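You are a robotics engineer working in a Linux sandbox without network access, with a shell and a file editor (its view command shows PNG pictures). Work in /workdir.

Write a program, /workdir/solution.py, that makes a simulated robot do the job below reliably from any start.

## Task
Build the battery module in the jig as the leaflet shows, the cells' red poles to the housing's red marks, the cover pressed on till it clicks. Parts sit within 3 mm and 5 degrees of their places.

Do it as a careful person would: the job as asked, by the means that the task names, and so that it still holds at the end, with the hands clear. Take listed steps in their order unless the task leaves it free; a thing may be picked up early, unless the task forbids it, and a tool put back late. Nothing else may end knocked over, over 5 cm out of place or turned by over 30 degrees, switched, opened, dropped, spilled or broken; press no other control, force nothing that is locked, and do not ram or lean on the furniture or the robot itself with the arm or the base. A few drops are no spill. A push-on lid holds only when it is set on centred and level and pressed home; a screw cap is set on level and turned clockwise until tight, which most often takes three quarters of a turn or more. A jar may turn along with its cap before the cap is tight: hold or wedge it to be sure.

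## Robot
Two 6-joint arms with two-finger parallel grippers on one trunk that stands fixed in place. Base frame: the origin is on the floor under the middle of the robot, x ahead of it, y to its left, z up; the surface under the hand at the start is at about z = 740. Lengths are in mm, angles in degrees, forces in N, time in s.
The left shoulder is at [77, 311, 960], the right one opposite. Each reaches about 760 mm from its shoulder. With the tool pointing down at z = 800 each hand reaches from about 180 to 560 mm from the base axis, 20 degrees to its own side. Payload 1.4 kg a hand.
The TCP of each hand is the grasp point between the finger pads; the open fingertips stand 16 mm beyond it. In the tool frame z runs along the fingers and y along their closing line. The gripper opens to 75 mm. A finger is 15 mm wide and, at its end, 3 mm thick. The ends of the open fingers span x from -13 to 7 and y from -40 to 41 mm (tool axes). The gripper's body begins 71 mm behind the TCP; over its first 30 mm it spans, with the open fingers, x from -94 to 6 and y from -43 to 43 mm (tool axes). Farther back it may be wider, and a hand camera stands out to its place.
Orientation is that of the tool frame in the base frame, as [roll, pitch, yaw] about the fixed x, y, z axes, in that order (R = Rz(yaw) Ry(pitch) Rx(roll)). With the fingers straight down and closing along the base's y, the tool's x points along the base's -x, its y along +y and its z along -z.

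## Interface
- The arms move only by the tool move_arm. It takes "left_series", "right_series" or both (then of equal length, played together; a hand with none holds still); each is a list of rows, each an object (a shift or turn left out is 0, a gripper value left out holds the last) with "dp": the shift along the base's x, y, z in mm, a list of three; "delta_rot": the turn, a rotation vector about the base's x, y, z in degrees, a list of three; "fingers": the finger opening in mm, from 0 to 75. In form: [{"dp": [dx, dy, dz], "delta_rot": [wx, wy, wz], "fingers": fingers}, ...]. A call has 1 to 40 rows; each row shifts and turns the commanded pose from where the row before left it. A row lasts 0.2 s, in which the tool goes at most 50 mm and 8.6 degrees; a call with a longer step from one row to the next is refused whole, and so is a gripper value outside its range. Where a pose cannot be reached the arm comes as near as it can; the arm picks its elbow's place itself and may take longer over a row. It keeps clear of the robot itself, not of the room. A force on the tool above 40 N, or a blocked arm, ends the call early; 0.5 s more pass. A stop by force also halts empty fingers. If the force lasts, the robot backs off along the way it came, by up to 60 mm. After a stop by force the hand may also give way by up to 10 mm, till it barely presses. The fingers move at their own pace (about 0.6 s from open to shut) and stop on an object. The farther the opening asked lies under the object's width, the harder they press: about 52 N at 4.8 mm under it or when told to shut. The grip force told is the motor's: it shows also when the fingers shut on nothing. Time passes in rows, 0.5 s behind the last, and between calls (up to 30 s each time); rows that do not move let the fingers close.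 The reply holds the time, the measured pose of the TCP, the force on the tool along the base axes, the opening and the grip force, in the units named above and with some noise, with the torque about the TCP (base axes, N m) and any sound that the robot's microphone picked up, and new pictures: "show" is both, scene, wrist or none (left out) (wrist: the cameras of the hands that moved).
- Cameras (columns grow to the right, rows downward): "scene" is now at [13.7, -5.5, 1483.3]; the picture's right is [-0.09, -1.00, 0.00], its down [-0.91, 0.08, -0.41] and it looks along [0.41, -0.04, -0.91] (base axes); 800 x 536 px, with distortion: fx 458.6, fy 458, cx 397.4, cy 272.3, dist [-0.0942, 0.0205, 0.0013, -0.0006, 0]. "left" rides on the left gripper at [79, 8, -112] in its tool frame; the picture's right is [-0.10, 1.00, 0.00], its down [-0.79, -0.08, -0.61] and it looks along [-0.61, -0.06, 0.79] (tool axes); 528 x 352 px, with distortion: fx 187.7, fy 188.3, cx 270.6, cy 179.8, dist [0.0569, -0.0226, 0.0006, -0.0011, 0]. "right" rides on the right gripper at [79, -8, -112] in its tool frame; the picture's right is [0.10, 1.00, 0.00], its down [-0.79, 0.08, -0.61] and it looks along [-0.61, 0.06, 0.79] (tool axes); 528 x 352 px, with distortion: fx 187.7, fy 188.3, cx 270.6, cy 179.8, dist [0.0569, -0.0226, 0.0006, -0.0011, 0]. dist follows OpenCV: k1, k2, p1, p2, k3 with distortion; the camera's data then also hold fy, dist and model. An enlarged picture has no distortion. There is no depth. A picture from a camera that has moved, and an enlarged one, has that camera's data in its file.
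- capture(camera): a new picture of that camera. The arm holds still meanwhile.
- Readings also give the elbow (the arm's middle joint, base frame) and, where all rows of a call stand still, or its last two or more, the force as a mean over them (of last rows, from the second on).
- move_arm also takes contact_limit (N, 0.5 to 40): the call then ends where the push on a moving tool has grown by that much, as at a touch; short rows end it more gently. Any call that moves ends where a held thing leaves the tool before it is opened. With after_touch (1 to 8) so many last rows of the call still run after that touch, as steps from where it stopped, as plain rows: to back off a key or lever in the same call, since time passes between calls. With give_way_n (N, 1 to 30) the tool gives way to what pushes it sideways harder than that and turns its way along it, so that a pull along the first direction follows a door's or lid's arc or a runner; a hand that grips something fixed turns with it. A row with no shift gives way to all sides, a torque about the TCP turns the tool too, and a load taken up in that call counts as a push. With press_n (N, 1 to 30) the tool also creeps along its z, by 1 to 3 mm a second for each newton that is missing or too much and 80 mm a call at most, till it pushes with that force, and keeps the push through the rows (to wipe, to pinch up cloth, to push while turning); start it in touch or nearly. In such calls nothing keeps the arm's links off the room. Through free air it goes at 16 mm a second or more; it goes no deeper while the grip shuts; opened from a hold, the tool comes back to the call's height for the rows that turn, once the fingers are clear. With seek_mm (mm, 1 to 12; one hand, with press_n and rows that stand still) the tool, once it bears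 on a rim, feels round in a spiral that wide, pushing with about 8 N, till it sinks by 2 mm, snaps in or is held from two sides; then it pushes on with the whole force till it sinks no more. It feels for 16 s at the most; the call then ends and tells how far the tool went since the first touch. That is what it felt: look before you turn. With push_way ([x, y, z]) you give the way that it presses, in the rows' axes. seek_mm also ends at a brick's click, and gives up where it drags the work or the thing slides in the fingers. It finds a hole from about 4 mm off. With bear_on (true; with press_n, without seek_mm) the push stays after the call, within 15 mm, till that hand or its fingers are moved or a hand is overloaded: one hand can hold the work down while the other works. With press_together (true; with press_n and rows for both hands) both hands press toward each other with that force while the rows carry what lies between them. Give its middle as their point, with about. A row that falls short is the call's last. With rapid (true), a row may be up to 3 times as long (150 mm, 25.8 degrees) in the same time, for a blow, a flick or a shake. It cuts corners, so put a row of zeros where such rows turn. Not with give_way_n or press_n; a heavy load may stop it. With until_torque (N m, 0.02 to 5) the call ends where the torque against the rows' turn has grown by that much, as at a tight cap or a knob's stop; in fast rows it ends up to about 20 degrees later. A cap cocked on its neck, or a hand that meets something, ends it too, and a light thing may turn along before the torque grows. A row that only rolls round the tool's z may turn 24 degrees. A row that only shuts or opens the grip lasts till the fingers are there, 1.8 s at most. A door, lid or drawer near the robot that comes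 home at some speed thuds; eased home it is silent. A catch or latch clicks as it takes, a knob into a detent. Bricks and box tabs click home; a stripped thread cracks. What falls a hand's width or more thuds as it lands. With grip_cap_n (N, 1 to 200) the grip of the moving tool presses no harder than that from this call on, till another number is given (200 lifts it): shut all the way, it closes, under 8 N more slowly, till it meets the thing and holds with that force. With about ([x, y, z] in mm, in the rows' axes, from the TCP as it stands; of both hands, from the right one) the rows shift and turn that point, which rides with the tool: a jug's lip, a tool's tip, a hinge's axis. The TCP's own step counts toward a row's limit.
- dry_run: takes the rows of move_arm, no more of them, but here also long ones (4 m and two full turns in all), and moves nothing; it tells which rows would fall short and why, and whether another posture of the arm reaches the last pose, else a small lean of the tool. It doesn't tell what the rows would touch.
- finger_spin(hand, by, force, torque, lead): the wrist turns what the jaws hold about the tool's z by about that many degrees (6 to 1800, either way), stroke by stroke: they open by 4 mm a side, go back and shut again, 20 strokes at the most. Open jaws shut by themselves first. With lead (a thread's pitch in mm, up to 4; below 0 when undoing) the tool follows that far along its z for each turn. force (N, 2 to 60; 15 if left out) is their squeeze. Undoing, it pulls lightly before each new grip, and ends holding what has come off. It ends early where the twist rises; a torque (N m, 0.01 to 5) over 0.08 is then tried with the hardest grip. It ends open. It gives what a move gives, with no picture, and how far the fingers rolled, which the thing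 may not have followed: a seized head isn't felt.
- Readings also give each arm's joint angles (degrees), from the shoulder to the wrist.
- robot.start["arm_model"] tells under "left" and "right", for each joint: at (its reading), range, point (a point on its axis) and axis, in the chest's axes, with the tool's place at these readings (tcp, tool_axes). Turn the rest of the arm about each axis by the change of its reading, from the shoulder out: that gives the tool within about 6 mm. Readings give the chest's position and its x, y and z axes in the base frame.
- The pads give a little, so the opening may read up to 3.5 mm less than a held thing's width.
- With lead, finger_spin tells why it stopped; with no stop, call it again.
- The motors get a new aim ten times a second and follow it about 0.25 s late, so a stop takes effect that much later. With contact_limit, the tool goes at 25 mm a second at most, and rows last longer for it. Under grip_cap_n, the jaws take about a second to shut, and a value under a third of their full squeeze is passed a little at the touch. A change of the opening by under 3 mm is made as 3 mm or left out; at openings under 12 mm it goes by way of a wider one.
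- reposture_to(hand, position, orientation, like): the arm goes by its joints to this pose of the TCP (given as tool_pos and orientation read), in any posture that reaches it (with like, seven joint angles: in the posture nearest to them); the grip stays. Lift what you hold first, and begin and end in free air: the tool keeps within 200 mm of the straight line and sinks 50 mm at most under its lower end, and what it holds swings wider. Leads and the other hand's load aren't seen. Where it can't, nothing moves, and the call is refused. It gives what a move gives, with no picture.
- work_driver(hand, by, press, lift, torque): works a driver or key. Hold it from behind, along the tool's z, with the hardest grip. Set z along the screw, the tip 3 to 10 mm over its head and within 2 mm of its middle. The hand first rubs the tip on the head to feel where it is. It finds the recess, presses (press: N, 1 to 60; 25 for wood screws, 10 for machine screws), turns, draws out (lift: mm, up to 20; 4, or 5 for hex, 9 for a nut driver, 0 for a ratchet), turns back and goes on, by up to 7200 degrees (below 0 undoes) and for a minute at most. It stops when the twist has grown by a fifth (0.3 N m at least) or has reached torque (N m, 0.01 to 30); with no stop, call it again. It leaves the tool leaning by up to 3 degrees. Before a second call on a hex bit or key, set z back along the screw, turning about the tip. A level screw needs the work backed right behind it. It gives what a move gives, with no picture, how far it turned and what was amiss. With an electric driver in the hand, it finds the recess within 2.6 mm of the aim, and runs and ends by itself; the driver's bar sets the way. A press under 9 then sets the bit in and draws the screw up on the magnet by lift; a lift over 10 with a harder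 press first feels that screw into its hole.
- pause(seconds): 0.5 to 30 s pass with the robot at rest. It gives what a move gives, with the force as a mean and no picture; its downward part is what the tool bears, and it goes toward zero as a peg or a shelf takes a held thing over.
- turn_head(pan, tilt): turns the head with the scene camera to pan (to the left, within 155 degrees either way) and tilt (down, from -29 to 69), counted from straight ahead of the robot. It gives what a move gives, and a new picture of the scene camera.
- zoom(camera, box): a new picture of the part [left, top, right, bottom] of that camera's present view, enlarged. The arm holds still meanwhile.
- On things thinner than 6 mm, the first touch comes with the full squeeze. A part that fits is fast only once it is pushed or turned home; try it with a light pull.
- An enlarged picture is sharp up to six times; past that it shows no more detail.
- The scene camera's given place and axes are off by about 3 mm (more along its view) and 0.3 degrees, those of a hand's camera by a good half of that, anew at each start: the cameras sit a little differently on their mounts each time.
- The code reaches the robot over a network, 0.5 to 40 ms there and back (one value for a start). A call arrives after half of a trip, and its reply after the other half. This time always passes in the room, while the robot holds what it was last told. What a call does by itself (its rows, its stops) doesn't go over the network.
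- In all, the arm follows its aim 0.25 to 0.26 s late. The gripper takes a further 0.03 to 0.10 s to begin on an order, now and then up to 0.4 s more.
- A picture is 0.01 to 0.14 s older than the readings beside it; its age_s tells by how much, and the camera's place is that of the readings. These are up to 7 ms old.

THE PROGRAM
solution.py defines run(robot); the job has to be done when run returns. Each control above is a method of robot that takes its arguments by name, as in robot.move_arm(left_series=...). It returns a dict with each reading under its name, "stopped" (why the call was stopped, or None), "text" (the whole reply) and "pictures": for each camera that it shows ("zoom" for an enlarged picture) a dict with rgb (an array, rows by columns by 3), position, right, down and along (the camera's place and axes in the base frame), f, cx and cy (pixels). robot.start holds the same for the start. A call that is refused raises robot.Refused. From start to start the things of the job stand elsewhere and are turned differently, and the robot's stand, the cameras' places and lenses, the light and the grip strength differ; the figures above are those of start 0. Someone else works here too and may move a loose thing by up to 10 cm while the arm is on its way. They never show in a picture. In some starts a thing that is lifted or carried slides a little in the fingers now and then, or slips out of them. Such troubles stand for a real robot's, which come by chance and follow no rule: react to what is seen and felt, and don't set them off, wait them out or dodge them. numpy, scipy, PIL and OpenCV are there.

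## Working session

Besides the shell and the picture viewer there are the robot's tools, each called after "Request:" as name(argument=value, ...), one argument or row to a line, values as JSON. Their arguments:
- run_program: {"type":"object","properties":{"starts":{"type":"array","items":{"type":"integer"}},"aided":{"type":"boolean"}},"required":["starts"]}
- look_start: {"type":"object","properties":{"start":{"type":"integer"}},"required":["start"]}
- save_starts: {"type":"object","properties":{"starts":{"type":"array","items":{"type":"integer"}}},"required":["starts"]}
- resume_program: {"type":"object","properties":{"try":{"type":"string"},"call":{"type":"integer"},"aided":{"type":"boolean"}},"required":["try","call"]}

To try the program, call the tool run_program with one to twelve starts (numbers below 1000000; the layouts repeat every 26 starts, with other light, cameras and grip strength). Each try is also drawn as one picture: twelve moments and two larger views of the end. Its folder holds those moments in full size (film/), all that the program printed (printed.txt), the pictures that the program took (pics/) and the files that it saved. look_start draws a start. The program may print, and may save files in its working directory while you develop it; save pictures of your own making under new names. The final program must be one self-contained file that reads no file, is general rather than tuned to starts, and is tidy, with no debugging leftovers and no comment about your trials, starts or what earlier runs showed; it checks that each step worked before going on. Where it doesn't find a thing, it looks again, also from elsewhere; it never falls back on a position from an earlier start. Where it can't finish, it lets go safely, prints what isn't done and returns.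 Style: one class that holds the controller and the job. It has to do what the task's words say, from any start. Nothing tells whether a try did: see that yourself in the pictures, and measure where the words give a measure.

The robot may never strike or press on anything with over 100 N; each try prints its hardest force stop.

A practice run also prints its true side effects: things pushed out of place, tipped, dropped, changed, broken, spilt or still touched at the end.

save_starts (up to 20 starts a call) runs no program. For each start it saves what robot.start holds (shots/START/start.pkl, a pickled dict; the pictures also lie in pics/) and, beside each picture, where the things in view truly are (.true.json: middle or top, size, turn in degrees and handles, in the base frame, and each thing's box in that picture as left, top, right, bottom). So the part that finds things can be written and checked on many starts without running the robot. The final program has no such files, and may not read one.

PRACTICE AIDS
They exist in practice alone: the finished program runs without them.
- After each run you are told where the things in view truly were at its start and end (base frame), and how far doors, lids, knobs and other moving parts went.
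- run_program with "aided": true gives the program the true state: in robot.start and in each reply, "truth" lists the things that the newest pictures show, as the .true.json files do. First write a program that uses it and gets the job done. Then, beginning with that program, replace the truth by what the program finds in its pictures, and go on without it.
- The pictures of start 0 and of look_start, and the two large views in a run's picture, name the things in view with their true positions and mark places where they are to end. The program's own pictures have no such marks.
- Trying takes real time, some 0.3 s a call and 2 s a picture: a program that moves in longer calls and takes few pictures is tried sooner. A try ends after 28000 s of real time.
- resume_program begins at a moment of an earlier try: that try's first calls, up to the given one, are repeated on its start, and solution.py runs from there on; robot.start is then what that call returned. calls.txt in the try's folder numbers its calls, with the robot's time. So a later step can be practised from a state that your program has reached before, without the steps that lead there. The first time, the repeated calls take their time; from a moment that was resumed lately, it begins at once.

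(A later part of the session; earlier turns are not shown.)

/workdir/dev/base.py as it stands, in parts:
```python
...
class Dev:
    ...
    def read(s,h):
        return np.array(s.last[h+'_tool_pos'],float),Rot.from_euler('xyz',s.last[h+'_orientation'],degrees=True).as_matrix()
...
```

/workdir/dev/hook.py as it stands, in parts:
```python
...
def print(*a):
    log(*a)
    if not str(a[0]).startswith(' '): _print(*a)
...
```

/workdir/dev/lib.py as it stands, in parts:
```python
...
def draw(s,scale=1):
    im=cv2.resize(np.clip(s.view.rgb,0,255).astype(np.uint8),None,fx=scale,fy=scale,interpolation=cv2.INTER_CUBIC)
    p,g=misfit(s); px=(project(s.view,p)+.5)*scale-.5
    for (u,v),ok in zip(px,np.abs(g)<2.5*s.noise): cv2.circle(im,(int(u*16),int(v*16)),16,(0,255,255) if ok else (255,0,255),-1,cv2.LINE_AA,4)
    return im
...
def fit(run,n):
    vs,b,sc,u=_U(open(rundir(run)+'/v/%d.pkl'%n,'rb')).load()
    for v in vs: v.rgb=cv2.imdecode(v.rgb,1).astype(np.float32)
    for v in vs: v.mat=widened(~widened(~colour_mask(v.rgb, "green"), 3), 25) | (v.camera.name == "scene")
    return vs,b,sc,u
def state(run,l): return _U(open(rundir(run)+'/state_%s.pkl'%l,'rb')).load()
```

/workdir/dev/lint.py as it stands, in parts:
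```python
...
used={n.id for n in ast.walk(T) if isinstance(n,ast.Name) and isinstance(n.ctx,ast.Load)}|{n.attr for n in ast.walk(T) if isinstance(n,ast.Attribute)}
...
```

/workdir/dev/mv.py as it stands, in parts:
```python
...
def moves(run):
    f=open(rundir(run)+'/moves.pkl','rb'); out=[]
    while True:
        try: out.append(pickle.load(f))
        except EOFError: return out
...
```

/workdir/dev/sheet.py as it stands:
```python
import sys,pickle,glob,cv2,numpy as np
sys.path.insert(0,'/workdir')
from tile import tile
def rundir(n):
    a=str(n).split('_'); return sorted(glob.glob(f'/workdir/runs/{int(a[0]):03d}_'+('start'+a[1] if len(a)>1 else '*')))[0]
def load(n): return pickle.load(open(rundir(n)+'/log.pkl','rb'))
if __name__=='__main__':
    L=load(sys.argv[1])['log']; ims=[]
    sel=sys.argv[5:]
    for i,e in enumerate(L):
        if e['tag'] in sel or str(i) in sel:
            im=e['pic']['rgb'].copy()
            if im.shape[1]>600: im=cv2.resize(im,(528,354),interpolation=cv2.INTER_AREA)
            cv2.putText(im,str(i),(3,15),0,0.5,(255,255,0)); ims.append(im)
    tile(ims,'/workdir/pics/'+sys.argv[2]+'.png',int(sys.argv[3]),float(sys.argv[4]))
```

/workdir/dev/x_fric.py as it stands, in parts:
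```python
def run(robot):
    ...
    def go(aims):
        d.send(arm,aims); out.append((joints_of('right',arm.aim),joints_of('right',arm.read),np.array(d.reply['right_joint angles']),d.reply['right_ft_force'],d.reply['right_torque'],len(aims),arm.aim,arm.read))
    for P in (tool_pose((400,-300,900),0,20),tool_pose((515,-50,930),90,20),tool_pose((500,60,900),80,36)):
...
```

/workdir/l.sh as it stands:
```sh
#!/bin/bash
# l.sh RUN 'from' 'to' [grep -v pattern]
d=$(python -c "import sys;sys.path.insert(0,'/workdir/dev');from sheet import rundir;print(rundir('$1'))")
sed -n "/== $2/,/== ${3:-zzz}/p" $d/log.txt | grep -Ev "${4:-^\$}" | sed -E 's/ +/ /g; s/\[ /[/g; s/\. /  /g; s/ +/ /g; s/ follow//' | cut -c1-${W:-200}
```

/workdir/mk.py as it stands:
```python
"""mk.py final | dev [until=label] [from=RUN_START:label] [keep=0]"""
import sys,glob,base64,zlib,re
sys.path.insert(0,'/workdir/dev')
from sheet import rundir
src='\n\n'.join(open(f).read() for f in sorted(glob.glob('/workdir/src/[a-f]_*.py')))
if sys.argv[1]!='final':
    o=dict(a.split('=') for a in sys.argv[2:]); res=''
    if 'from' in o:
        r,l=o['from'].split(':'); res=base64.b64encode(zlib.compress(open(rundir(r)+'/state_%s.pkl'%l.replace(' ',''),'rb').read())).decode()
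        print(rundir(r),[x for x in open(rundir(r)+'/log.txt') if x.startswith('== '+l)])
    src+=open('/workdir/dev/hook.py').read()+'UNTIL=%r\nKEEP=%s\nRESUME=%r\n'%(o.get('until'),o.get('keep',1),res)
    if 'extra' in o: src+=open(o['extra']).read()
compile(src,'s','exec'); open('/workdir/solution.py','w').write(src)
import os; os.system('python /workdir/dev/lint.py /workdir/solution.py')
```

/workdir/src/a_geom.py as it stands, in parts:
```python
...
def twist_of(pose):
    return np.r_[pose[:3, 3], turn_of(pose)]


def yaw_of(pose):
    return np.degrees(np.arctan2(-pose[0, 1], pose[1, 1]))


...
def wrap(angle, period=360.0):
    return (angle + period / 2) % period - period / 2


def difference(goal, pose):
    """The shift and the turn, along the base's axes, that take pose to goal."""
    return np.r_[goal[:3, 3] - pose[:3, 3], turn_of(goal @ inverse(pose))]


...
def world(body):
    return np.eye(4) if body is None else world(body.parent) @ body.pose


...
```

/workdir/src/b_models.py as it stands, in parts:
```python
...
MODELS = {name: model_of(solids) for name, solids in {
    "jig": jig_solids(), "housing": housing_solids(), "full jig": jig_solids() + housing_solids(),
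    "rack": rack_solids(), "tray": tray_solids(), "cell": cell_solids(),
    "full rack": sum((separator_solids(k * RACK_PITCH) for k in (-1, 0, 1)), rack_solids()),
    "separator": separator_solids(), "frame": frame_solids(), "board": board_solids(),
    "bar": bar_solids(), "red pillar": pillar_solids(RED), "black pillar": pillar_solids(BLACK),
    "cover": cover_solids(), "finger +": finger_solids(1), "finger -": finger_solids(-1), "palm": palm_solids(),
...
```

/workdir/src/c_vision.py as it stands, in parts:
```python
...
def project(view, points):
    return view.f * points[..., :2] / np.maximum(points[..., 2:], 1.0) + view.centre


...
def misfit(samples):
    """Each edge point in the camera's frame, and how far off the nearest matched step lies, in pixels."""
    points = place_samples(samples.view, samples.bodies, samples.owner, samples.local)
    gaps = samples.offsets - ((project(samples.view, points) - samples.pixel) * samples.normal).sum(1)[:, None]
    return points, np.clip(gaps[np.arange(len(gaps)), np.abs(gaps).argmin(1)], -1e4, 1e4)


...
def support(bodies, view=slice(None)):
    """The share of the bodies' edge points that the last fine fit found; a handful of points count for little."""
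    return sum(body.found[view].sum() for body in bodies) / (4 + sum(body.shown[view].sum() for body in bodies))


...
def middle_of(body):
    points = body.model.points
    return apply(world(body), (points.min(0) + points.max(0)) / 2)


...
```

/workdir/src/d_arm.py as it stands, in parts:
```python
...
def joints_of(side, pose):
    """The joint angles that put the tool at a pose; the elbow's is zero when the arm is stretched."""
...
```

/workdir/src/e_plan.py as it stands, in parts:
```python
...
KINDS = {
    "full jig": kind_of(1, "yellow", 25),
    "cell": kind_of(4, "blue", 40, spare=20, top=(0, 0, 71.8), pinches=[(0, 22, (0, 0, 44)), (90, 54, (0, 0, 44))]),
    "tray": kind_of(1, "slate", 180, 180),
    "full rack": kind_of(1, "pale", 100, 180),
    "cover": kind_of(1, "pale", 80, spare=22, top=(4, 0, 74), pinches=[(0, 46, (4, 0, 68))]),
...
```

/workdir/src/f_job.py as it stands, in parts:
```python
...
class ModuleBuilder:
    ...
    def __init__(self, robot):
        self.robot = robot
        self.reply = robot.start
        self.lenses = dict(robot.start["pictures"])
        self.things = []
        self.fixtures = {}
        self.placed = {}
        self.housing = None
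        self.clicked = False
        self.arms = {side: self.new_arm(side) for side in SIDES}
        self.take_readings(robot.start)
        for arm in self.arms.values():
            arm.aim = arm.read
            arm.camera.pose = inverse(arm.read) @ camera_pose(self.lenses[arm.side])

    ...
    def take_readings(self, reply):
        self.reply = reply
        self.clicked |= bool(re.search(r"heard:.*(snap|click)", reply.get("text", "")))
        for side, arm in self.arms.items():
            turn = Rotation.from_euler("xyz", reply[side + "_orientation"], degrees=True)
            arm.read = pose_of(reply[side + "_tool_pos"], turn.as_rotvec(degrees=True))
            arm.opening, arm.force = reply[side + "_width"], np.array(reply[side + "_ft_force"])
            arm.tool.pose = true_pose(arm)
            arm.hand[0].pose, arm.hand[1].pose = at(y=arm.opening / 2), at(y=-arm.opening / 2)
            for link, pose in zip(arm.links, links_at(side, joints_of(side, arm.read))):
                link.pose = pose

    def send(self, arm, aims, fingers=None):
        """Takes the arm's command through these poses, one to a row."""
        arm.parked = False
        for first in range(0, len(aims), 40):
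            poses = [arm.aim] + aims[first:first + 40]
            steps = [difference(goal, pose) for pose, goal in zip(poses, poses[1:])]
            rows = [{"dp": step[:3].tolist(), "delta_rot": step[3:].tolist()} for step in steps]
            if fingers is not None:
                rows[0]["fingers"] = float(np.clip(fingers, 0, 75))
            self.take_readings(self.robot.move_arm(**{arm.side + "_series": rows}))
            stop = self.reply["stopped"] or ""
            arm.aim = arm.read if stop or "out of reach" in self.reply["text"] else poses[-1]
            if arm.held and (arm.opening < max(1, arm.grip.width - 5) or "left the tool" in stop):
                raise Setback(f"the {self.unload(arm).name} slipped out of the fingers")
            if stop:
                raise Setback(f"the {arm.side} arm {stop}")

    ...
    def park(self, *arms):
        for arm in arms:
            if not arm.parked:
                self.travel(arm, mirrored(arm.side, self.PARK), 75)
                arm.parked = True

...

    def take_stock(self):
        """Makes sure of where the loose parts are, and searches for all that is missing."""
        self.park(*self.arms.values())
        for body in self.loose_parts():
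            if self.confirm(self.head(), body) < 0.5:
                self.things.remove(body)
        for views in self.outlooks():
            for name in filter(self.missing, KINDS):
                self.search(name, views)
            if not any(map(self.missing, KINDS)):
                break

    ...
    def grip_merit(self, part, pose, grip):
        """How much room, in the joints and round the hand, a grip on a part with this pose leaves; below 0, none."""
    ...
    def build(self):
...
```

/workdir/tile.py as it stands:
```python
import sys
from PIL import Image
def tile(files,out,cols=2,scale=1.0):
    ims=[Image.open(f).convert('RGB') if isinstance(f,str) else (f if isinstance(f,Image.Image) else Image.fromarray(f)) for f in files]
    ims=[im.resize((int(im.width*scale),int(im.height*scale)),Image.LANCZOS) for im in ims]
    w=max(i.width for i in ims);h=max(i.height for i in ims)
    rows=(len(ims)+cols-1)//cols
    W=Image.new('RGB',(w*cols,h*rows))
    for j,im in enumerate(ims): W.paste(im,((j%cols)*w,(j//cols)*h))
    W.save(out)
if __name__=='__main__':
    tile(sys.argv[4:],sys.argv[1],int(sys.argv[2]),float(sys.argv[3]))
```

```bash
cd /workdir && ls shots/0/pics; python - <<'EOF'
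import json,glob
j=json.load(open(glob.glob('/workdir/shots/0/pics/*scene*.true.json')[0]))
print(type(j), list(j)[:5] if isinstance(j,dict) else len(j))
L=j if isinstance(j,list) else next(v for v in j.values() if isinstance(v,list))
for t in L: print(json.dumps(t)[:260])
EOF
nproc; free -g | head -2; cat dev/show.py dev/s1.py; du -sh runs
```

```text
000_left.json
000_left.png
000_left.true.json
000_right.json
000_right.png
000_right.true.json
000_scene.json
000_scene.png
000_scene.true.json
<class 'dict'> ['time_s', 'things']
{"name": "prismatic cell", "centre": [519.0, 278.0, 783.0], "size": [22.0, 54.0, 85.0], "yaw": -116.0, "tilt": 0, "foot_top_z": [740.0, 825.0], "box": [202, 171, 240, 218]}
{"name": "prismatic cell", "centre": [395.0, 202.0, 783.0], "size": [22.0, 54.0, 85.0], "yaw": -117.0, "tilt": 0, "foot_top_z": [740.0, 825.0], "box": [241, 226, 277, 274]}
{"name": "prismatic cell", "centre": [371.0, 62.0, 783.0], "size": [22.0, 54.0, 85.0], "yaw": -69.0, "tilt": 0, "foot_top_z": [740.0, 825.0], "box": [325, 232, 354, 280]}
{"name": "prismatic cell", "centre": [461.0, 120.0, 783.0], "size": [22.0, 54.0, 85.0], "yaw": -109.0, "tilt": 0, "foot_top_z": [740.0, 825.0], "box": [291, 191, 319, 238]}
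{"name": "cell separator", "centre": [620.0, 231.0, 777.0], "size": [4.0, 53.0, 58.0], "yaw": -90.0, "tilt": 2, "foot_top_z": [748.0, 806.0], "box": [244, 130, 256, 170]}
{"name": "cell separator", "centre": [620.0, 184.0, 777.0], "size": [4.0, 53.0, 58.0], "yaw": -90.0, "tilt": 2, "foot_top_z": [748.0, 806.0], "box": [269, 128, 277, 168]}
{"name": "cell separator", "centre": [620.0, 139.0, 777.0], "size": [4.0, 53.0, 58.0], "yaw": -90.0, "tilt": 2, "foot_top_z": [748.0, 806.0], "box": [293, 126, 300, 166]}
{"name": "pole frame", "centre": [630.0, -196.0, 746.0], "size": [102.0, 56.0, 12.0], "yaw": -92.0, "tilt": 0, "foot_top_z": [740.0, 752.0], "box": [437, 127, 489, 154]}
{"name": "sense board", "centre": [529.0, -245.0, 762.0], "size": [84.0, 16.0, 14.0], "yaw": -90.0, "tilt": 0, "foot_top_z": [755.0, 769.0], "box": [474, 169, 518, 181]}
{"name": "bus bar", "centre": [490.0, -237.0, 757.0], "size": [41.0, 14.0, 18.0], "yaw": -91.0, "tilt": 0, "foot_top_z": [748.0, 766.0], "box": [484, 187, 507, 198]}
{"name": "bus bar", "centre": [479.0, -295.0, 757.0], "size": [41.0, 14.0, 18.0], "yaw": -90.0, "tilt": 0, "foot_top_z": [748.0, 766.0], "box": [514, 189, 537, 201]}
{"name": "bus bar", "centre": [482.0, -361.0, 757.0], "size": [41.0, 14.0, 18.0], "yaw": -93.0, "tilt": 0, "foot_top_z": [748.0, 766.0], "box": [548, 186, 570, 197]}
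{"name": "red terminal pillar", "centre": [529.0, -330.0, 764.0], "size": [14.0, 14.0, 33.0], "yaw": -90.0, "tilt": 0, "foot_top_z": [748.0, 781.0], "box": [534, 162, 546, 178]}
{"name": "black terminal pillar", "centre": [529.0, -380.0, 764.0], "size": [14.0, 14.0, 33.0], "yaw": -90.0, "tilt": 0, "foot_top_z": [748.0, 781.0], "box": [558, 161, 570, 177]}
{"name": "vented cover", "centre": [693.0, -406.0, 777.0], "size": [123.0, 64.0, 74.0], "yaw": -74.0, "tilt": 0, "foot_top_z": [740.0, 814.0], "box": [520, 75, 596, 133]}
2
               total        used        free      shared  buff/cache   available
Mem:               3           0           3           0           0           3
"""show.py RUN scale n[:view[:x0,y0,x1,y1]] ... -> pics/a.png (redrawn with the present models)"""
from lib import *
run,scale=sys.argv[1],float(sys.argv[2]); ims=[]
for a in sys.argv[3:]:
    a=a.split(':'); vs,b,sc,u=fit(run,int(a[0])); v=vs[int(a[1]) if len(a)>1 and a[1] else 0]
    if not hasattr(v,'mat'): v.mat=np.ones(v.rgb.shape[:2],bool)
    im=redraw(v,b,sc,scale)
    if v.camera.name!='scene': im=im[::-1,::-1]
    if len(a)>2:
        x0,y0,x1,y1=[int(float(t)*scale) for t in a[2].split(',')]; im=im[y0:y1,x0:x1]
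    im=np.ascontiguousarray((255*(im/255)**.8).astype(np.uint8)); cv2.putText(im,a[0],(3,15),0,.5,(255,255,0)); ims.append(im)
h=max(i.shape[0] for i in ims); cv2.imwrite('/workdir/pics/a.png',np.hstack([np.pad(i,((0,h-i.shape[0]),(0,3),(0,0))) for i in ims])[...,::-1])
import re,glob,sys
for f in sorted(glob.glob('runs/%s_*/log.txt'%sys.argv[1])):
    out=[];lab=''
    for l in open(f):
        if l.startswith('=='): lab=' '.join(l.split()[1:-4])
        m=re.search(r'#(\d+) look.* (\S+ ?)\*:([\d.]+)/(\d+)',l)
        if m and float(m[3])<0.45: out.append('%s#%s:%s'%(lab,m[1],m[3]))
    print(f.split('/')[1],len(out),' '.join(out[:40:3]))
7.9G	runs
```

```bash
cd /workdir && cp dev/hook.py dev/hook_v1.py && cat > dev/hook.py <<'EOF'


# ======================================================================== DEV HOOKS
import pickle, time, os, traceback, sys, io
np.set_printoptions(precision=1,suppress=True,linewidth=220)
_refine=refine; _N=[0]; _S=[None]
def _draw(s):
    im=np.clip(s.view.rgb,0,255); im=(255*(im/255)**.75).astype(np.uint8)
    p,g=misfit(s); px=project(s.view,p)
    for (u,v),ok in zip(px,np.abs(g)<4*s.noise): cv2.circle(im,(int(u*16),int(v*16)),14,(0,255,255) if ok else (255,0,255),-1,cv2.LINE_AA,4)
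    if s.view.camera.name!='scene': im=im[::-1,::-1]
    else: im=im[:,130:670]
    return cv2.resize(im,(int(im.shape[1]*354/im.shape[0]),354),interpolation=cv2.INTER_AREA)
class _P(pickle.Pickler):
    def persistent_id(s,o):
        if type(o) is Record:
            for k,m in MODELS.items():
                if o is m: return k
class _U(pickle.Unpickler):
    def persistent_load(s,k): return MODELS[k]
def _dumps(o):
    f=io.BytesIO(); _P(f).dump(o); return f.getvalue()
def refine(*a):
    _S[0]=_refine(*a); return _S[0]
_print=print
def log(*a):
    with open('log.txt','a') as f: _print(*a,file=f)
def print(*a):
    log(*a)
    if not str(a[0]).startswith(' '): _print(*a)
_TN={'cell':'prismatic cell','separator':'cell separator','frame':'pole frame','board':'sense board','bar':'bus bar','red pillar':'red terminal pillar','black pillar':'black terminal pillar','cover':'vented cover'}
class _R:
    def __init__(s,r,n): s.r=r; s.n=n; s.start=r.start; s.Refused=r.Refused; s.pics=[]; s.truth=r.start.get('truth')
    def __getattr__(s,k):
        def f(**kw):
            s.n+=1; r=getattr(s.r,k)(**kw)
            if r.get('truth'): s.truth=r['truth']
            if k=='zoom':
                p=r['pictures']['zoom']; s.pics.append({**p,'kw':kw,'truth':r.get('truth'),'rgb':cv2.imencode('.jpg',p['rgb'],[1,95,cv2.IMWRITE_JPEG_SAMPLING_FACTOR,cv2.IMWRITE_JPEG_SAMPLING_FACTOR_444])[1]})
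            if k=='move_arm':
                h='left' if 'left_series' in kw else 'right'
                extra=[l for l in r['text'].split('\n') if l and not l.startswith(('left_','right_','left joints','right joints','clock','chest','head','truth'))]
                log('     c%d'%s.n,sys._getframe(3).f_code.co_name,sys._getframe(4).f_code.co_name,h[0],len(kw[h+'_series']),np.array(r[h+'_tool_pos']),'F',np.array(r[h+'_ft_force']),'w',r[h+'_width'],r[h+'_grip_force'],r['stopped'] or '',*[e[:200] for e in extra])
            return r
        return f
def _vs_truth(b,truth):
    if isinstance(truth,dict): truth=truth.get('things')
    c=[t for t in truth or [] if t['name']==_TN.get(b.name) and 'centre' in t]
    if not c: return ''
    t=min(c,key=lambda t:np.linalg.norm(middle_of(b)-t['centre']))
    return 'T%s'%np.r_[middle_of(b)-t['centre'],wrap(yaw_of(world(b))-t.get('yaw',0)-90,KINDS[b.name].period),t.get('tilt',0)].round(0)
def _sup(b): return '%s:%.2f/%d'%(b.name[:4].strip()+('*' if b.parent and b.parent.name=='tool' else ''),support([b]),b.shown.sum())
class Dev(ModuleBuilder):
    def __init__(s,robot):
        if RESUME: s.robot=robot; s.reply=robot.start
        else: super().__init__(robot)
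    def send(s,arm,aims,fingers=None):
        try: super().send(arm,aims,fingers)
        finally:
            with open('moves.pkl','ab') as f: pickle.dump(dict(n=s.robot.n,side=arm.side,aims=aims,read=arm.read,F=s.reply[arm.side+'_ft_force'],T=s.reply[arm.side+'_torque'],q=s.reply[arm.side+'_joint angles'],who=[sys._getframe(k).f_code.co_name for k in (1,2,3)],clock=s.reply['clock']),f)
    def _state(s):
        d={k:v for k,v in vars(s).items() if k not in('robot','reply')}; d['n']=s.robot.n
        d['lenses']={k:{**v,'rgb':np.zeros(v['rgb'].shape[:2]+(0,))} for k,v in s.lenses.items()}
        return d
    def _save(s,what,before):
        _N[0]+=1; os.makedirs('v',exist_ok=True)
        if KEEP: pickle.dump((what,before,s.robot.pics),open('v/%d.pkl'%_N[0],'wb'))
        if _S[0]:
            im=np.ascontiguousarray(np.hstack([_draw(x) for x in _S[0]])); cv2.putText(im,str(_N[0]),(3,15),0,.5,(255,255,0))
            cv2.imwrite('v/%d.jpg'%_N[0],im[...,::-1])
        return '      #%d'%_N[0]
    def look(s,arm,point,doubt,target=None,from_head=False):
        before=_dumps((s._state(),(arm,point,doubt,target,from_head))); keep=s.robot.pics; s.robot.pics=[]; part=arm.held or target
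        t0,p0,c0=arm.tool.pose,part and part.pose,time.process_time()
        seen=super().look(arm,point,doubt,target,from_head); c0=time.process_time()-c0
        log(s._save('look',before),'d%d'%doubt,'' if seen else 'UNSEEN',*[_sup(b) for b in seen if b is not part and b.shown.sum()>15],_sup(part) if part else '','|',
            *['%s%s'%(n,d) for n,d in [('tool',difference(arm.tool.pose,t0))]+([('part',difference(part.pose,p0))] if part else []) if np.abs(d).max()>.7],_vs_truth(part,s.robot.truth) if part else '','%.1fs'%c0 if c0>2 else '')
        s.robot.pics=keep+s.robot.pics if s._stock else []
        return seen
    _stock=False
    def examine(s,name,camera,spot):
        c0=time.process_time(); b=super().examine(name,camera,spot)
        log('      examine',name,camera.name,np.round(spot[:2]),_sup(b),'%.2f'%b.score,twist_of(b.pose),'%.1fs'%(time.process_time()-c0)); return b
    def take_stock(s):
        s.park(*s.arms.values()); before=_dumps((s._state(),())); s.robot.pics=[]; Dev._stock=True
        try: super().take_stock()
        finally:
            Dev._stock=False; _S[0]=None; log(s._save('take_stock',before),'stock',len(s.robot.pics),'pictures')
        truth=[t for p in s.robot.pics for t in ((p['truth'].get('things') if isinstance(p['truth'],dict) else p['truth']) or [])]
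        for b in s.things:
            if not b.parent or b.name=='separator': log('   has',b.name,twist_of(world(b)),_sup(b) if hasattr(b,'shown') else '',_vs_truth(b,truth))
        if any(map(s.missing,KINDS)): print('MISSING',*filter(s.missing,KINDS))
    def get_ready(s):
        if RESUME:
            import base64,zlib
            d=_U(io.BytesIO(zlib.decompress(base64.b64decode(RESUME)))).load(); s.robot.n=d.pop('n'); vars(s).update(d)
        else: super().get_ready()
    def choose(s,step):
        if step.label==UNTIL: raise KeyboardInterrupt
        c0=time.process_time(); before=_dumps((s._state(),(step,))); part,grip,spot=super().choose(step); s.robot.pics=[]; _S[0]=None
        log(s._save('choose',before),'choose',twist_of(world(part)),grip.side,'merit %.1f'%s.grip_merit(part,world(part),grip),'q',joints_of(grip.side,world(part)@grip.pose),'' if spot is None else 'FERRY %s'%twist_of(spot),'%.1fs'%(time.process_time()-c0))
        return part,grip,spot
    def do_step(s,step):
        if step.label in s.placed: return True
        a=s.arms['right']; p=a.parked; s.send(a,[a.aim]); a.parked=p
        open('state_%s.pkl'%step.label.replace(' ',''),'wb').write(_dumps(s._state()))
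        log('==',step.label,'call',s.robot.n,'t',int(time.time()-_T0)); Dev.label=step.label
        return super().do_step(step)
_T0=time.time()
def run(robot):
    d=Dev(_R(robot,0))
    try: d.build()
    except KeyboardInterrupt: d.park(*d.arms.values())
    except Exception: print(traceback.format_exc()[-900:])
    log('real',time.time()-_T0)
EOF
cat >> dev/lib.py <<'EOF'
# ---- replay of saved calls (new hook)
_f='/workdir/src/f_job.py'; exec(compile(open(_f).read(),_f,'exec'))
import io
class Mock:
    Refused=KeyError
    def __init__(s,pics): s.pics=list(pics); s.used=[]
    def zoom(s,camera,box):
        c=[p for p in s.pics if p['kw']['camera']==camera]
        p=min(c,key=lambda p:np.abs(np.array(p['kw']['box'])-box).sum()); s.used.append(p)
        return {'pictures':{'zoom':{**p,'rgb':cv2.imdecode(p['rgb'],1)}}}
def replay(run,n):
    what,before,pics=pickle.load(open(rundir(run)+'/v/%d.pkl'%n,'rb'))
    d,args=_U(io.BytesIO(before)).load(); b=ModuleBuilder.__new__(ModuleBuilder); vars(b).update(d); b.robot=Mock(pics)
    return b,what,args
def builder(run,label):
    b=ModuleBuilder.__new__(ModuleBuilder); vars(b).update(state(run,label)); return b
_refine0=refine; LAST=[None]
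def refine(*a):
    LAST[0]=_refine0(*a); return LAST[0]
def sup(b): return '%s:%.2f/%d'%(b.name[:4].strip()+('*' if b.parent and b.parent.name=='tool' else ''),support([b]),b.shown.sum())
EOF
sed -i 's/return view_of(p,body_of(.scene.,None,camera_pose(p)))/return view_of(p,body_of("scene",None,camera_pose(p)),880)/; s/np.abs(g)<2.5\*s.noise/np.abs(g)<4*s.noise/' dev/lib.py
python mk.py dev "until=cell 1"; df -h /workdir | tail -1
```

```text
/dev/vda        252G  9.4G   72G  12% /
```

Request:
run_program(
  starts=[4,5],
  aided=true,
)

```text
start 4: the program ran to its end; ended at 68 s after 119 calls; force stops 0; side effects: none; picture: runs/025_start4/film.png
truly, at the start (base frame, mm): prismatic cell middle [383.0, 286.0, 783.0], turned -89.0 degrees; prismatic cell middle [483.0, 205.0, 783.0], turned -85.0 degrees; prismatic cell middle [374.0, 133.0, 783.0], turned -104.0 degrees; prismatic cell middle [504.0, 135.0, 783.0], turned -95.0 degrees; cell separator middle [620.0, 231.0, 777.0], turned -90.0 degrees; cell separator middle [620.0, 184.0, 777.0], turned -90.0 degrees; cell separator middle [620.0, 139.0, 777.0], turned -90.0 degrees; pole frame middle [665.0, -217.0, 746.0], turned -57.0 degrees; sense board middle [529.0, -245.0, 762.0], turned -90.0 degrees; bus bar middle [496.0, -221.0, 757.0], turned -84.0 degrees; bus bar middle [490.0, -296.0, 757.0], turned -93.0 degrees; bus bar middle [494.0, -359.0, 757.0], turned -101.0 degrees; red terminal pillar middle [529.0, -330.0, 764.0], turned -90.0 degrees; black terminal pillar middle [529.0, -380.0, 764.0], turned -90.0 degrees; vented cover middle [667.0, -377.0, 777.0], turned -78.0 degrees
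truly, at the end (base frame, mm): prismatic cell middle [383.0, 286.0, 783.0], turned -89.0 degrees; prismatic cell middle [483.0, 205.0, 783.0], turned -85.0 degrees; prismatic cell middle [374.0, 133.0, 783.0], turned -104.0 degrees; prismatic cell middle [504.0, 135.0, 783.0], turned -95.0 degrees; cell separator middle [620.0, 231.0, 777.0], turned -90.0 degrees; cell separator middle [620.0, 184.0, 777.0], turned -90.0 degrees; cell separator middle [620.0, 139.0, 777.0], turned -90.0 degrees; pole frame middle [665.0, -217.0, 746.0], turned -57.0 degrees; sense board middle [529.0, -245.0, 762.0], turned -90.0 degrees; bus bar middle [496.0, -221.0, 757.0], turned -84.0 degrees; bus bar middle [490.0, -296.0, 757.0], turned -93.0 degrees; bus bar middle [494.0, -359.0, 757.0], turned -101.0 degrees; red terminal pillar middle [529.0, -330.0, 764.0], turned -90.0 degrees; black terminal pillar middle [529.0, -380.0, 764.0], turned -90.0 degrees; vented cover middle [667.0, -377.0, 777.0], turned -78.0 degrees

start 5: the program ran to its end; ended at 77 s after 116 calls; force stops 0; side effects: none; picture: runs/025_start5/film.png
truly, at the start (base frame, mm): prismatic cell middle [412.0, 165.0, 783.0], turned -80.0 degrees; prismatic cell middle [456.0, 215.0, 783.0], turned -107.0 degrees; prismatic cell middle [515.0, 156.0, 783.0], turned -59.0 degrees; prismatic cell middle [413.0, 44.0, 783.0], turned -49.0 degrees; cell separator middle [620.0, 231.0, 777.0], turned -90.0 degrees; cell separator middle [620.0, 184.0, 777.0], turned -90.0 degrees; cell separator middle [620.0, 139.0, 777.0], turned -90.0 degrees; pole frame middle [617.0, -220.0, 746.0], turned -99.0 degrees; sense board middle [529.0, -245.0, 762.0], turned -90.0 degrees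; bus bar middle [489.0, -222.0, 757.0], turned -92.0 degrees; bus bar middle [487.0, -281.0, 757.0], turned -92.0 degrees; bus bar middle [492.0, -364.0, 757.0], turned -89.0 degrees; red terminal pillar middle [529.0, -330.0, 764.0], turned -90.0 degrees; black terminal pillar middle [529.0, -380.0, 764.0], turned -90.0 degrees; vented cover middle [647.0, -380.0, 777.0], turned -100.0 degrees
truly, at the end (base frame, mm): prismatic cell middle [412.0, 165.0, 783.0], turned -80.0 degrees; prismatic cell middle [456.0, 215.0, 783.0], turned -107.0 degrees; prismatic cell middle [515.0, 156.0, 783.0], turned -59.0 degrees; prismatic cell middle [413.0, 44.0, 783.0], turned -49.0 degrees; cell separator middle [620.0, 231.0, 777.0], turned -90.0 degrees; cell separator middle [620.0, 184.0, 777.0], turned -90.0 degrees; cell separator middle [620.0, 139.0, 777.0], turned -90.0 degrees; pole frame middle [617.0, -220.0, 746.0], turned -99.0 degrees; sense board middle [529.0, -245.0, 762.0], turned -90.0 degrees; bus bar middle [489.0, -222.0, 757.0], turned -92.0 degrees; bus bar middle [487.0, -281.0, 757.0], turned -92.0 degrees; bus bar middle [492.0, -364.0, 757.0], turned -89.0 degrees; red terminal pillar middle [529.0, -330.0, 764.0], turned -90.0 degrees; black terminal pillar middle [529.0, -380.0, 764.0], turned -90.0 degrees; vented cover middle [647.0, -380.0, 777.0], turned -100.0 degrees
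MISSING tray
```

```bash
cd /workdir && for s in 4 5; do ./l.sh 25_$s 'cell 1' zzz '^ +c[0-9]'; done
```

```text
== cell 1 call 6 t 4
 examine full jig scene [453 -61.] full:0.84/532 0.58 [508.6 -45.6 748.1 -0.1 0.6 0.1] 0.7s
 examine cell scene [365 289.] cell:0.79/123 0.45 [376.8 289.3 740.1 0.3 0.1 0.9] 1.1s
 examine cell scene [466 207.] cell:0.78/157 0.48 [476.3 208.3 740 0.2 0 5.4] 1.1s
 examine cell scene [354 140.] cell:0.83/124 0.48 [368.3 136 740 0.1 0 -14.3] 0.4s
 examine cell scene [486 140.] cell:0.69/130 0.40 [497.7 138.7 740 0.1 -0.1 -4.3] 1.3s
 examine cell scene [525 131.] cell:0.68/130 0.38 [497.7 138.7 740 0.1 -0.1 -4.3] 1.3s
 examine cell scene [507 130.] cell:0.70/130 0.39 [497.7 138.7 740 0.1 -0.1 -4.3] 1.3s
 examine tray scene [486 -288.] tray:0.64/179 0.15 [498.7 -288.7 749.1 0.8 0.4 0.5] 0.3s
 examine full rack scene [603 188.] full:0.61/464 0.35 [611.2 188.1 749.1 0.2 0.3 0.2] 0.5s
 examine full rack scene [673 -384.] full:0.18/400 0.02 [666.8 -387.6 749.3 1.8 -1.8 -77.6] 0.4s
 examine full rack scene [643 -204.] full:0.18/312 0.02 [694.5 -193.7 748.5 0.4 0.6 80.6] 0.4s
 examine full rack scene [681 -295.] full:0.12/330 0.01 [735.1 -248.3 750.2 2.1 -0.5 -87.8] 0.3s
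 examine full rack scene [600 138.] full:0.61/463 0.35 [611.7 188.2 748.6 0.1 0.3 0.1] 0.5s
 examine cover scene [673 -386.] cove:0.87/725 0.67 [658.9 -367.7 740.6 0.7 0.5 13 ] 0.6s
 examine frame scene [643 -204.] fram:0.95/361 0.74 [657 -210.1 740.3 0.7 0.4 33.7] 0.4s
 examine bar scene [480 -287.] bar:0.63/58 0.38 [484.1 -289.6 748 -0.1 -0.3 -3.3] 1.2s
 examine bar scene [486 -350.] bar:0.83/72 0.48 [488.5 -352.7 748 0.2 -0.1 -11.2] 0.3s
 examine bar scene [486 -214.] bar:0.53/93 0.17 [480.4 -211.3 766.3 14 -178.8 -5.6] 1.3s
 examine bar scene [523 -324.] bar:0.62/52 0.23 [523.2 -323.5 766.3 82.1 -152.6 -14.6] 1.2s
 examine bar scene [768 -170.] bar:0.25/72 0.03 [787.7 -173.3 740 0.1 0 77.4] 1.2s
 examine bar scene [478 -268.] bar:0.66/58 0.38 [484.1 -289.6 748 -0.1 -0.4 -3.5] 1.3s
 examine bar scene [482 -195.] bar:0.43/45 0.17 [489.8 -215.5 748 0.1 -0.2 5.3] 1.2s
 examine red pillar scene [486 -214.] red:0.39/47 0.10 [483.6 -194 754.7 57.7 63.8 -70.3] 0.6s
 examine red pillar scene [768 -170.] red:0.25/49 0.05 [783.2 -183 746.8 -57.5 -75.4 -54.5] 0.6s
 examine red pillar scene [482 -197.] red:0.45/40 0.14 [484.5 -193.7 754.7 66.4 -61.1 73.9] 0.7s
 examine black pillar scene [480 17.] blac:0.17/2 0.38 [468.5 14.1 781.7 -104.2 135.8 -5.5] 0.7s
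 examine black pillar scene [523 -374.] blac:0.94/58 0.81 [523.2 -373.2 748 -0.3 -0 5.5] 0.1s
 examine board scene [868 -348.] boar:0.53/77 0.27 [849.5 -328.4 752.2 98.8 -130.3 -5.9] 1.3s
 examine board scene [837 -340.] boar:0.52/80 0.26 [846.6 -327.4 752.9 99.2 -130.3 -2.4] 1.3s
 examine red pillar scene [486 -215.] red:0.51/39 0.13 [484.6 -193.8 754.7 60.8 64.4 -72.1] 0.7s
 #1 d20 full:0.70/101 hous:0.81/60 cell:0.66/46 cell:0.70/110 full:0.80/109 sepa:0.88/52 sepa:0.85/56 | tool[-7.6 3.8 -3.7 0.2 3 1.6] 
 examine board left [785 57.] boar:0.55/7 0.31 [810 76.8 749.5 49.7 -77.1 56.7] 1.0s
 examine board left [818 59.] boar:0.67/8 0.51 [842.1 66.8 748.8 91.4 66 -78.1] 1.0s
 examine board left [821 28.] boar:0.67/8 0.48 [882.8 -51.7 747.8 -99.1 -46.2 -96.5] 0.9s
 examine board left [857 57.] boar:0.67/8 0.38 [851.3 61.8 749.9 50.9 -79.2 57 ] 0.9s
 examine board left [872 76.] boar:0.69/9 0.47 [821.8 74.2 747.8 89.7 64.5 -79.1] 0.9s
 examine board left [777 83.] boar:0.50/18 0.32 [789.2 86.9 749.3 93 66.3 -74.9] 0.9s
 examine board left [768 42.] boar:0.63/15 0.34 [755.7 29.8 753.8 176.5 -3.6 19.2] 0.9s
 examine board left [817 84.] boar:0.64/18 0.37 [826.6 57.6 749.6 -62 86.1 47 ] 0.9s
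 examine board left [749 75.] boar:0.64/24 0.22 [755.3 69.2 753.6 178.6 2.7 17.9] 1.0s
 examine board left [749 29.] boar:0.39/37 0.15 [767.8 -33.3 740.2 -0.2 0 -7.5] 0.9s
 examine board left [831 -2.] boar:0.61/19 0.49 [855.7 -33.1 749.4 -57.5 92.7 42.3] 0.9s
 examine board left [743 99.] boar:0.52/19 0.23 [785.9 87.7 750.6 88.3 59.8 -76.8] 1.0s
 examine board left [879 99.] boar:0.48/58 0.21 [874.1 106 747.7 48.8 -54.2 89.1] 1.0s
 examine board left [831 102.] boar:0.71/10 0.46 [857.2 60.8 747.8 90.2 62.8 -77.7] 1.0s
 examine board left [742 8.] boar:0.75/16 0.33 [755.9 -13 754.1 178.6 -0.7 19 ] 1.0s
 #2 d20 full:0.87/159 hous:0.91/131 tray:0.09/30 full:0.79/34 fram:0.79/29 | tool[-4.9 2 -2.4 -0.6 2.4 -0.2] 
 examine red pillar right [491 -218.] red:0.56/30 0.14 [488.9 -204.7 755.1 79.1 -66 70.8] 0.6s
 examine red pillar right [790 -157.] red:0.60/21 0.59 [804.5 -157.4 750.2 100.6 11.6 -139.1] 0.5s
 examine red pillar right [488 -230.] red:0.53/30 0.15 [488.9 -204.1 754.7 65.8 81.4 -62.1] 0.7s
 examine red pillar right [486 -206.] red:0.55/40 0.13 [491.6 -236.7 757.2 -73.1 -71.2 -59.2] 0.7s
 examine red pillar right [752 -170.] red:0.64/21 0.57 [808 -157.9 748.8 103.2 8.7 -139.3] 0.5s
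 examine red pillar right [501 -210.] red:0.50/30 0.14 [488.7 -204.8 755.8 80 -69.2 71.3] 0.6s
 examine red pillar right [479 -219.] red:0.55/36 0.12 [490.7 -236.5 759.7 -77.2 -72.2 -57.9] 0.7s
 examine red pillar right [500 -227.] red:0.47/32 0.15 [488.1 -204.6 757.4 64.2 77.9 -65.4] 0.7s
 #3 stock 109 pictures
 has full jig [508.6 -45.6 748.1 -0.1 0.6 0.1] full:0.87/159 
 has housing [508.4 -45.6 748.1 -0.1 0.6 0.2] hous:0.91/131 
 has cell [376.8 289.3 740.1 0.3 0.1 0.9] cell:0.79/123 T[-6 3 -0 -0 0.]
 has cell [476 207.3 740 0.3 0 5.3] cell:0.66/46 T[-7 2 -0 0 0.]
 has cell [368.3 136 740 0.1 0 -14.3] cell:0.00/0 T[-6 3 -0 -0 0.]
 has cell [497.4 138 740 0.1 -0.1 -4.4] cell:0.00/0 T[-7 3 -0 1 0.]
 has tray [498.7 -288.7 749.1 0.8 0.4 0.5] tray:0.09/30 
 has full rack [611.7 188.2 748.6 0.1 0.3 0.1] full:0.79/34 
 has separator [612.2 143.2 748.5 1.2 0.3 0.1] sepa:0.43/3 T[-8 4 0 0 2.]
 has separator [611.2 188.2 748.6 1.8 0.3 0.1] sepa:0.85/56 T[-9 3 0 0 2.]
 has separator [611.6 233.2 748.7 0.1 0.3 0.1] sepa:0.00/0 T[-8 2 1 0 2.]
 has cover [658.9 -367.7 740.6 0.7 0.5 13 ] cove:0.87/725 T[-8 9 1 1 0.]
 has frame [657.6 -211.7 740.3 0.7 0.4 33.7] fram:0.79/29 T[-7 5 0 1 0.]
 has bar [488.5 -352.7 748 0.2 -0.1 -11.2] bar:0.83/72 T[-6 6 0 -0 0.]
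 has bar [484.1 -289.6 748 -0.1 -0.3 -3.3] bar:0.63/58 T[-6 6 0 -0 0.]
 has bar [523.2 -323.5 766.3 82.1 -152.6 -14.6] bar:0.62/52 T[32 -27 1 59 0.]
 has black pillar [523.2 -373.2 748 -0.3 -0 5.5] blac:0.94/58 T[-6 7 1 6 0.]
 has board [754.1 -13 754.1 178.5 -2.2 19 ] boar:0.53/15 T[227 232 -14 179 0.]
 has red pillar [804.5 -157.4 750.2 100.6 11.6 -139.1] red:0.60/21 T[260 169 -9 -4 0.]
real 144.26983070373535
== cell 1 call 6 t 4
 examine full jig scene [462 -51.] full:0.89/549 0.64 [518.1 -51.8 747.9 -0.2 -0 0.1] 0.7s
 examine cell scene [447 217.] cell:0.78/127 0.48 [458.5 212.8 740.2 0 -0.3 -17.6] 0.4s
 examine cell scene [407 36.] cell:0.71/125 0.39 [416.5 42 740.1 -0.2 -0.1 41.1] 1.3s
 examine cell scene [508 147.] cell:0.66/166 0.34 [517.7 154.4 740.1 0 -0.2 31.1] 1.3s
 examine cell scene [401 162.] cell:0.61/169 0.31 [415 163.2 740.1 -0.1 -0.3 10 ] 1.3s
 examine cell scene [432 60.] cell:0.70/125 0.39 [416.6 42 740.1 -0.2 -0.2 41.1] 1.3s
 examine cell scene [537 175.] cell:0.67/164 0.32 [517.7 154.4 740 0 -0.2 31 ] 1.2s
 examine cell scene [435 161.] cell:0.61/171 0.31 [415 163.3 740.1 0 -0.3 10.1] 1.3s
 examine cell scene [424 189.] cell:0.59/167 0.31 [414.9 163.1 740.1 -0.1 -0.3 10.1] 1.3s
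 examine cell scene [408 35.] cell:0.69/125 0.37 [416.5 42 740.1 -0.2 -0.1 41.1] 1.3s
 examine cell scene [431 60.] cell:0.72/129 0.38 [416.6 42.1 740.1 -0.2 -0.1 41.1] 1.3s
 examine tray scene [495 -299.] tray:0.49/181 0.21 [508.4 -296.6 748.3 -0.1 -0.1 0.1] 0.3s
 examine full rack scene [618 184.] full:0.58/461 0.35 [621.5 182.4 748.7 -0.1 -0.2 0.1] 0.5s
 examine full rack scene [660 -393.] full:0.14/368 0.01 [674.6 -377.7 748.4 -0.3 -0.2 62.4] 0.3s
 examine full rack scene [868 -307.] full:0.18/342 0.02 [850.5 -252.9 748.5 -0.5 0.2 -87.6] 0.3s
 examine full rack scene [608 -219.] full:0.18/355 0.02 [553.6 -221.9 748.9 -0.1 1.1 -98.2] 0.3s
 examine full rack scene [615 140.] full:0.63/457 0.38 [621 182.3 749.6 0.3 -0.3 0.3] 0.5s
 examine full rack scene [668 -305.] full:0.14/368 0.01 [622.6 -337.5 748.7 -1.3 0.5 -96.8] 0.4s
 examine cover scene [660 -393.] cove:0.92/775 0.72 [650.8 -381.4 740.1 -0.1 0.2 -10.1] 0.6s
 examine frame scene [712 30.] fram:0.28/315 0.06 [761.4 40 753.2 -140.5 108.8 -2.7] 1.3s
 examine frame scene [868 -316.] fram:0.24/157 0.05 [837.7 -336.1 793.3 -96.2 8.8 -8.8] 1.3s
 examine frame scene [608 -219.] fram:0.94/245 0.74 [620.5 -221.2 740.1 -0.1 -0.2 -9 ] 0.4s
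 examine bar scene [486 -279.] bar:0.79/105 0.37 [495.1 -285.6 740.2 -0.8 -0.1 -2.3] 1.2s
 examine bar scene [488 -222.] bar:0.75/102 0.35 [497.2 -226.2 740.1 -0.8 -0.3 -1.9] 1.2s
 examine bar scene [493 -362.] bar:0.86/105 0.42 [500.8 -369.1 740.2 -0.9 -0 0.9] 0.3s
 examine red pillar scene [532 -331.] red:0.93/55 0.71 [537.9 -335.1 740 0.1 0.5 -6.7] 0.1s
 examine black pillar scene [312 520.] blac:0.40/51 0.12 [309.5 527.1 747.4 -25.4 91.1 25 ] 0.6s
 examine black pillar scene [327 524.] blac:0.38/36 0.12 [310.8 526.8 746.8 -84.6 -59.2 -85.4] 0.6s
 examine black pillar scene [532 -382.] blac:0.92/58 0.67 [538.2 -385.7 740 0.1 0.4 -0.4] 0.1s
 examine board scene [709 45.] boar:0.38/52 0.12 [737.1 72.3 752.8 138.9 -109.5 -4.9] 1.2s
 examine board scene [712 26.] boar:0.56/87 0.20 [718.7 2.3 753.7 177.5 22.8 -10.9] 1.3s
 examine board scene [715 7.] boar:0.62/80 0.20 [719.9 0.4 753.1 172.1 11.3 -9.9] 1.3s
 examine board scene [834 84.] boar:0.39/156 0.18 [903.4 72.3 749.1 -66.9 -75.5 -63.4] 1.2s
 examine board scene [718 -12.] boar:0.39/53 0.13 [776.5 -20.6 753.7 115.6 124 -7.4] 1.2s
 examine board scene [805 81.] boar:0.50/113 0.18 [808.1 61.2 748.3 61.3 69.9 -64.1] 1.2s
 examine board scene [720 -31.] boar:0.56/92 0.20 [738.7 -64.9 749.6 -11.7 88.4 4.5] 1.2s
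 examine board scene [868 -330.] boar:0.38/61 0.13 [933.9 -314.7 754.1 169.7 21.7 -43 ] 1.1s
 examine board scene [838 -326.] boar:0.48/78 0.27 [867.4 -309.2 754.7 108 -126.3 20.4] 1.2s
 examine board scene [865 -308.] boar:0.41/66 0.15 [849 -306.4 753.7 116.6 -136.8 4.9] 1.1s
 examine board scene [868 -288.] boar:0.44/69 0.12 [920.2 -264.6 754.1 11.1 -156.3 9.4] 1.2s
 examine board scene [802 -258.] boar:0.62/102 0.23 [777.9 -238.6 748 -10.3 67.9 7.6] 1.2s
 examine board scene [812 -310.] boar:0.52/104 0.22 [794.6 -303.6 747.5 -10.3 71.6 6.1] 1.2s
 examine board scene [812 -333.] boar:0.56/100 0.22 [791.6 -302.1 750.2 -10.1 71.8 7.8] 1.3s
 examine board scene [865 -350.] boar:0.44/138 0.15 [862.3 -349.4 750.3 54.6 -58.5 62.8] 1.3s
 examine board scene [865 -267.] boar:0.40/69 0.12 [913.9 -249.4 756.2 3.8 -157.1 13.8] 1.2s
 examine board scene [831 -266.] boar:0.45/70 0.25 [867.4 -309.2 754.6 106.8 -124.8 22.8] 1.3s
 examine board scene [709 44.] boar:0.58/91 0.23 [739 58.5 753.9 132.3 -115.3 2.5] 1.4s
 examine board scene [793 -276.] boar:0.56/104 0.22 [784.9 -272.6 749.7 -99.4 -13.7 -140.7] 1.4s
 examine board scene [868 89.] boar:0.44/138 0.30 [927.9 75.6 750.4 -68.8 -72.2 -60.7] 1.4s
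 examine board scene [712 25.] boar:0.57/91 0.23 [739.9 58.5 753.5 132.8 -115.5 2.3] 1.4s
 examine board scene [834 -301.] boar:0.56/101 0.24 [794.1 -302.8 748.3 -10.5 69.7 7 ] 1.4s
 examine board scene [821 -245.] boar:0.63/93 0.26 [777.2 -236.1 749.7 -80.5 -6.6 -140 ] 1.4s
 examine tray scene [581 -309.] tray:0.40/99 0.09 [570 -357.9 749.3 -0.9 0.2 -89.9] 0.3s
 #1 d20 full:0.72/109 hous:0.90/73 cell:0.73/18 cell:0.81/142 full:0.80/103 sepa:0.91/52 sepa:0.81/58 | tool[0.3 -1.6 -4.9 0.8 3.9 -0.2] 
 examine tray left [608 -6.] tray:0.21/29 0.03 [609.6 -16.6 748.2 -0.1 -0 52.3] 0.3s
 #2 d20 full:0.88/158 hous:0.94/131 full:0.74/31 fram:0.82/88 | tool[3.9 -1.8 -1.5 -1.1 0.2 2.1] 
 examine tray right [527 -228.] tray:0.17/38 0.02 [530.6 -239.5 748.1 -0 0 -13 ] 0.3s
 examine tray right [482 -266.] tray:0.12/45 0.01 [638.1 -224.7 748.2 0.1 -0.1 -88.6] 0.3s
 examine tray right [476 -157.] tray:0.20/46 0.03 [482.4 -164.7 748 -0 0 81.2] 0.3s
 examine tray right [535 -350.] tray:0.30/42 0.07 [505 -353.5 748.1 -0 0.2 -95.9] 0.3s
 examine tray right [832 -224.] tray:0.40/31 0.05 [771.1 -248.3 748.2 -0 0.1 80.8] 0.2s
 #3 stock 106 pictures
 has full jig [518.1 -51.8 747.9 -0.2 -0 0.1] full:0.88/158 
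 has housing [517.9 -52 747.9 -0.2 -0 0.2] hous:0.94/131 
 has cell [458.5 212.8 740.2 0 -0.3 -17.6] cell:0.00/0 T[2 -2 -0 -1 0.]
 has cell [416.9 41.5 740.1 -0.2 -0.2 40.6] cell:0.00/0 T[4 -2 -0 -0 0.]
 has cell [517.5 152.8 740.1 0.1 -0.2 30.8] cell:0.00/0 T[2 -3 -0 -0 0.]
 has cell [415 163.2 740.1 -0.1 -0.3 10 ] cell:0.00/0 T[3 -2 -0 0 0.]
 has full rack [621 182.3 749.6 0.3 -0.3 0.3] full:0.74/31 
 has separator [621.6 137.3 749.3 1.3 -0.3 0.3] sepa:0.43/3 T[2 -2 1 0 2.]
 has separator [620.3 182.2 749.6 1.8 -0.3 0.3] sepa:0.81/58 T[0 -3 1 0 2.]
 has separator [620.7 227.3 749.8 0.3 -0.3 0.3] sepa:0.00/0 T[1 -4 2 0 2.]
 has cover [650.8 -381.4 740.1 -0.1 0.2 -10.1] cove:0.92/775 T[4 -1 0 -0 0.]
 has frame [620.7 -220.7 740.1 -0.1 -0.2 -8.9] fram:0.82/88 T[4 -1 0 0 0.]
 has bar [495.1 -285.6 740.2 -0.8 -0.1 -2.3] bar:0.79/105 T[8 -4 -8 -0 0.]
 has bar [497.2 -226.2 740.1 -0.8 -0.3 -1.9] bar:0.00/0 T[8 -4 -8 0 0.]
 has bar [500.8 -369.1 740.2 -0.9 -0 0.9] bar:0.86/105 T[9 -5 -8 -0 0.]
 has red pillar [537.9 -335.1 740 0.1 0.5 -6.7] red:0.93/55 T[9 -5 -7 -7 0.]
 has black pillar [538.2 -385.7 740 0.1 0.4 -0.4] blac:0.92/58 T[9 -6 -7 -0 0.]
 has board [777.2 -236.1 749.7 -80.5 -6.6 -140 ] boar:0.63/93 T[254 10 -9 -162 0.]
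MISSING tray
real 175.00289177894592
```

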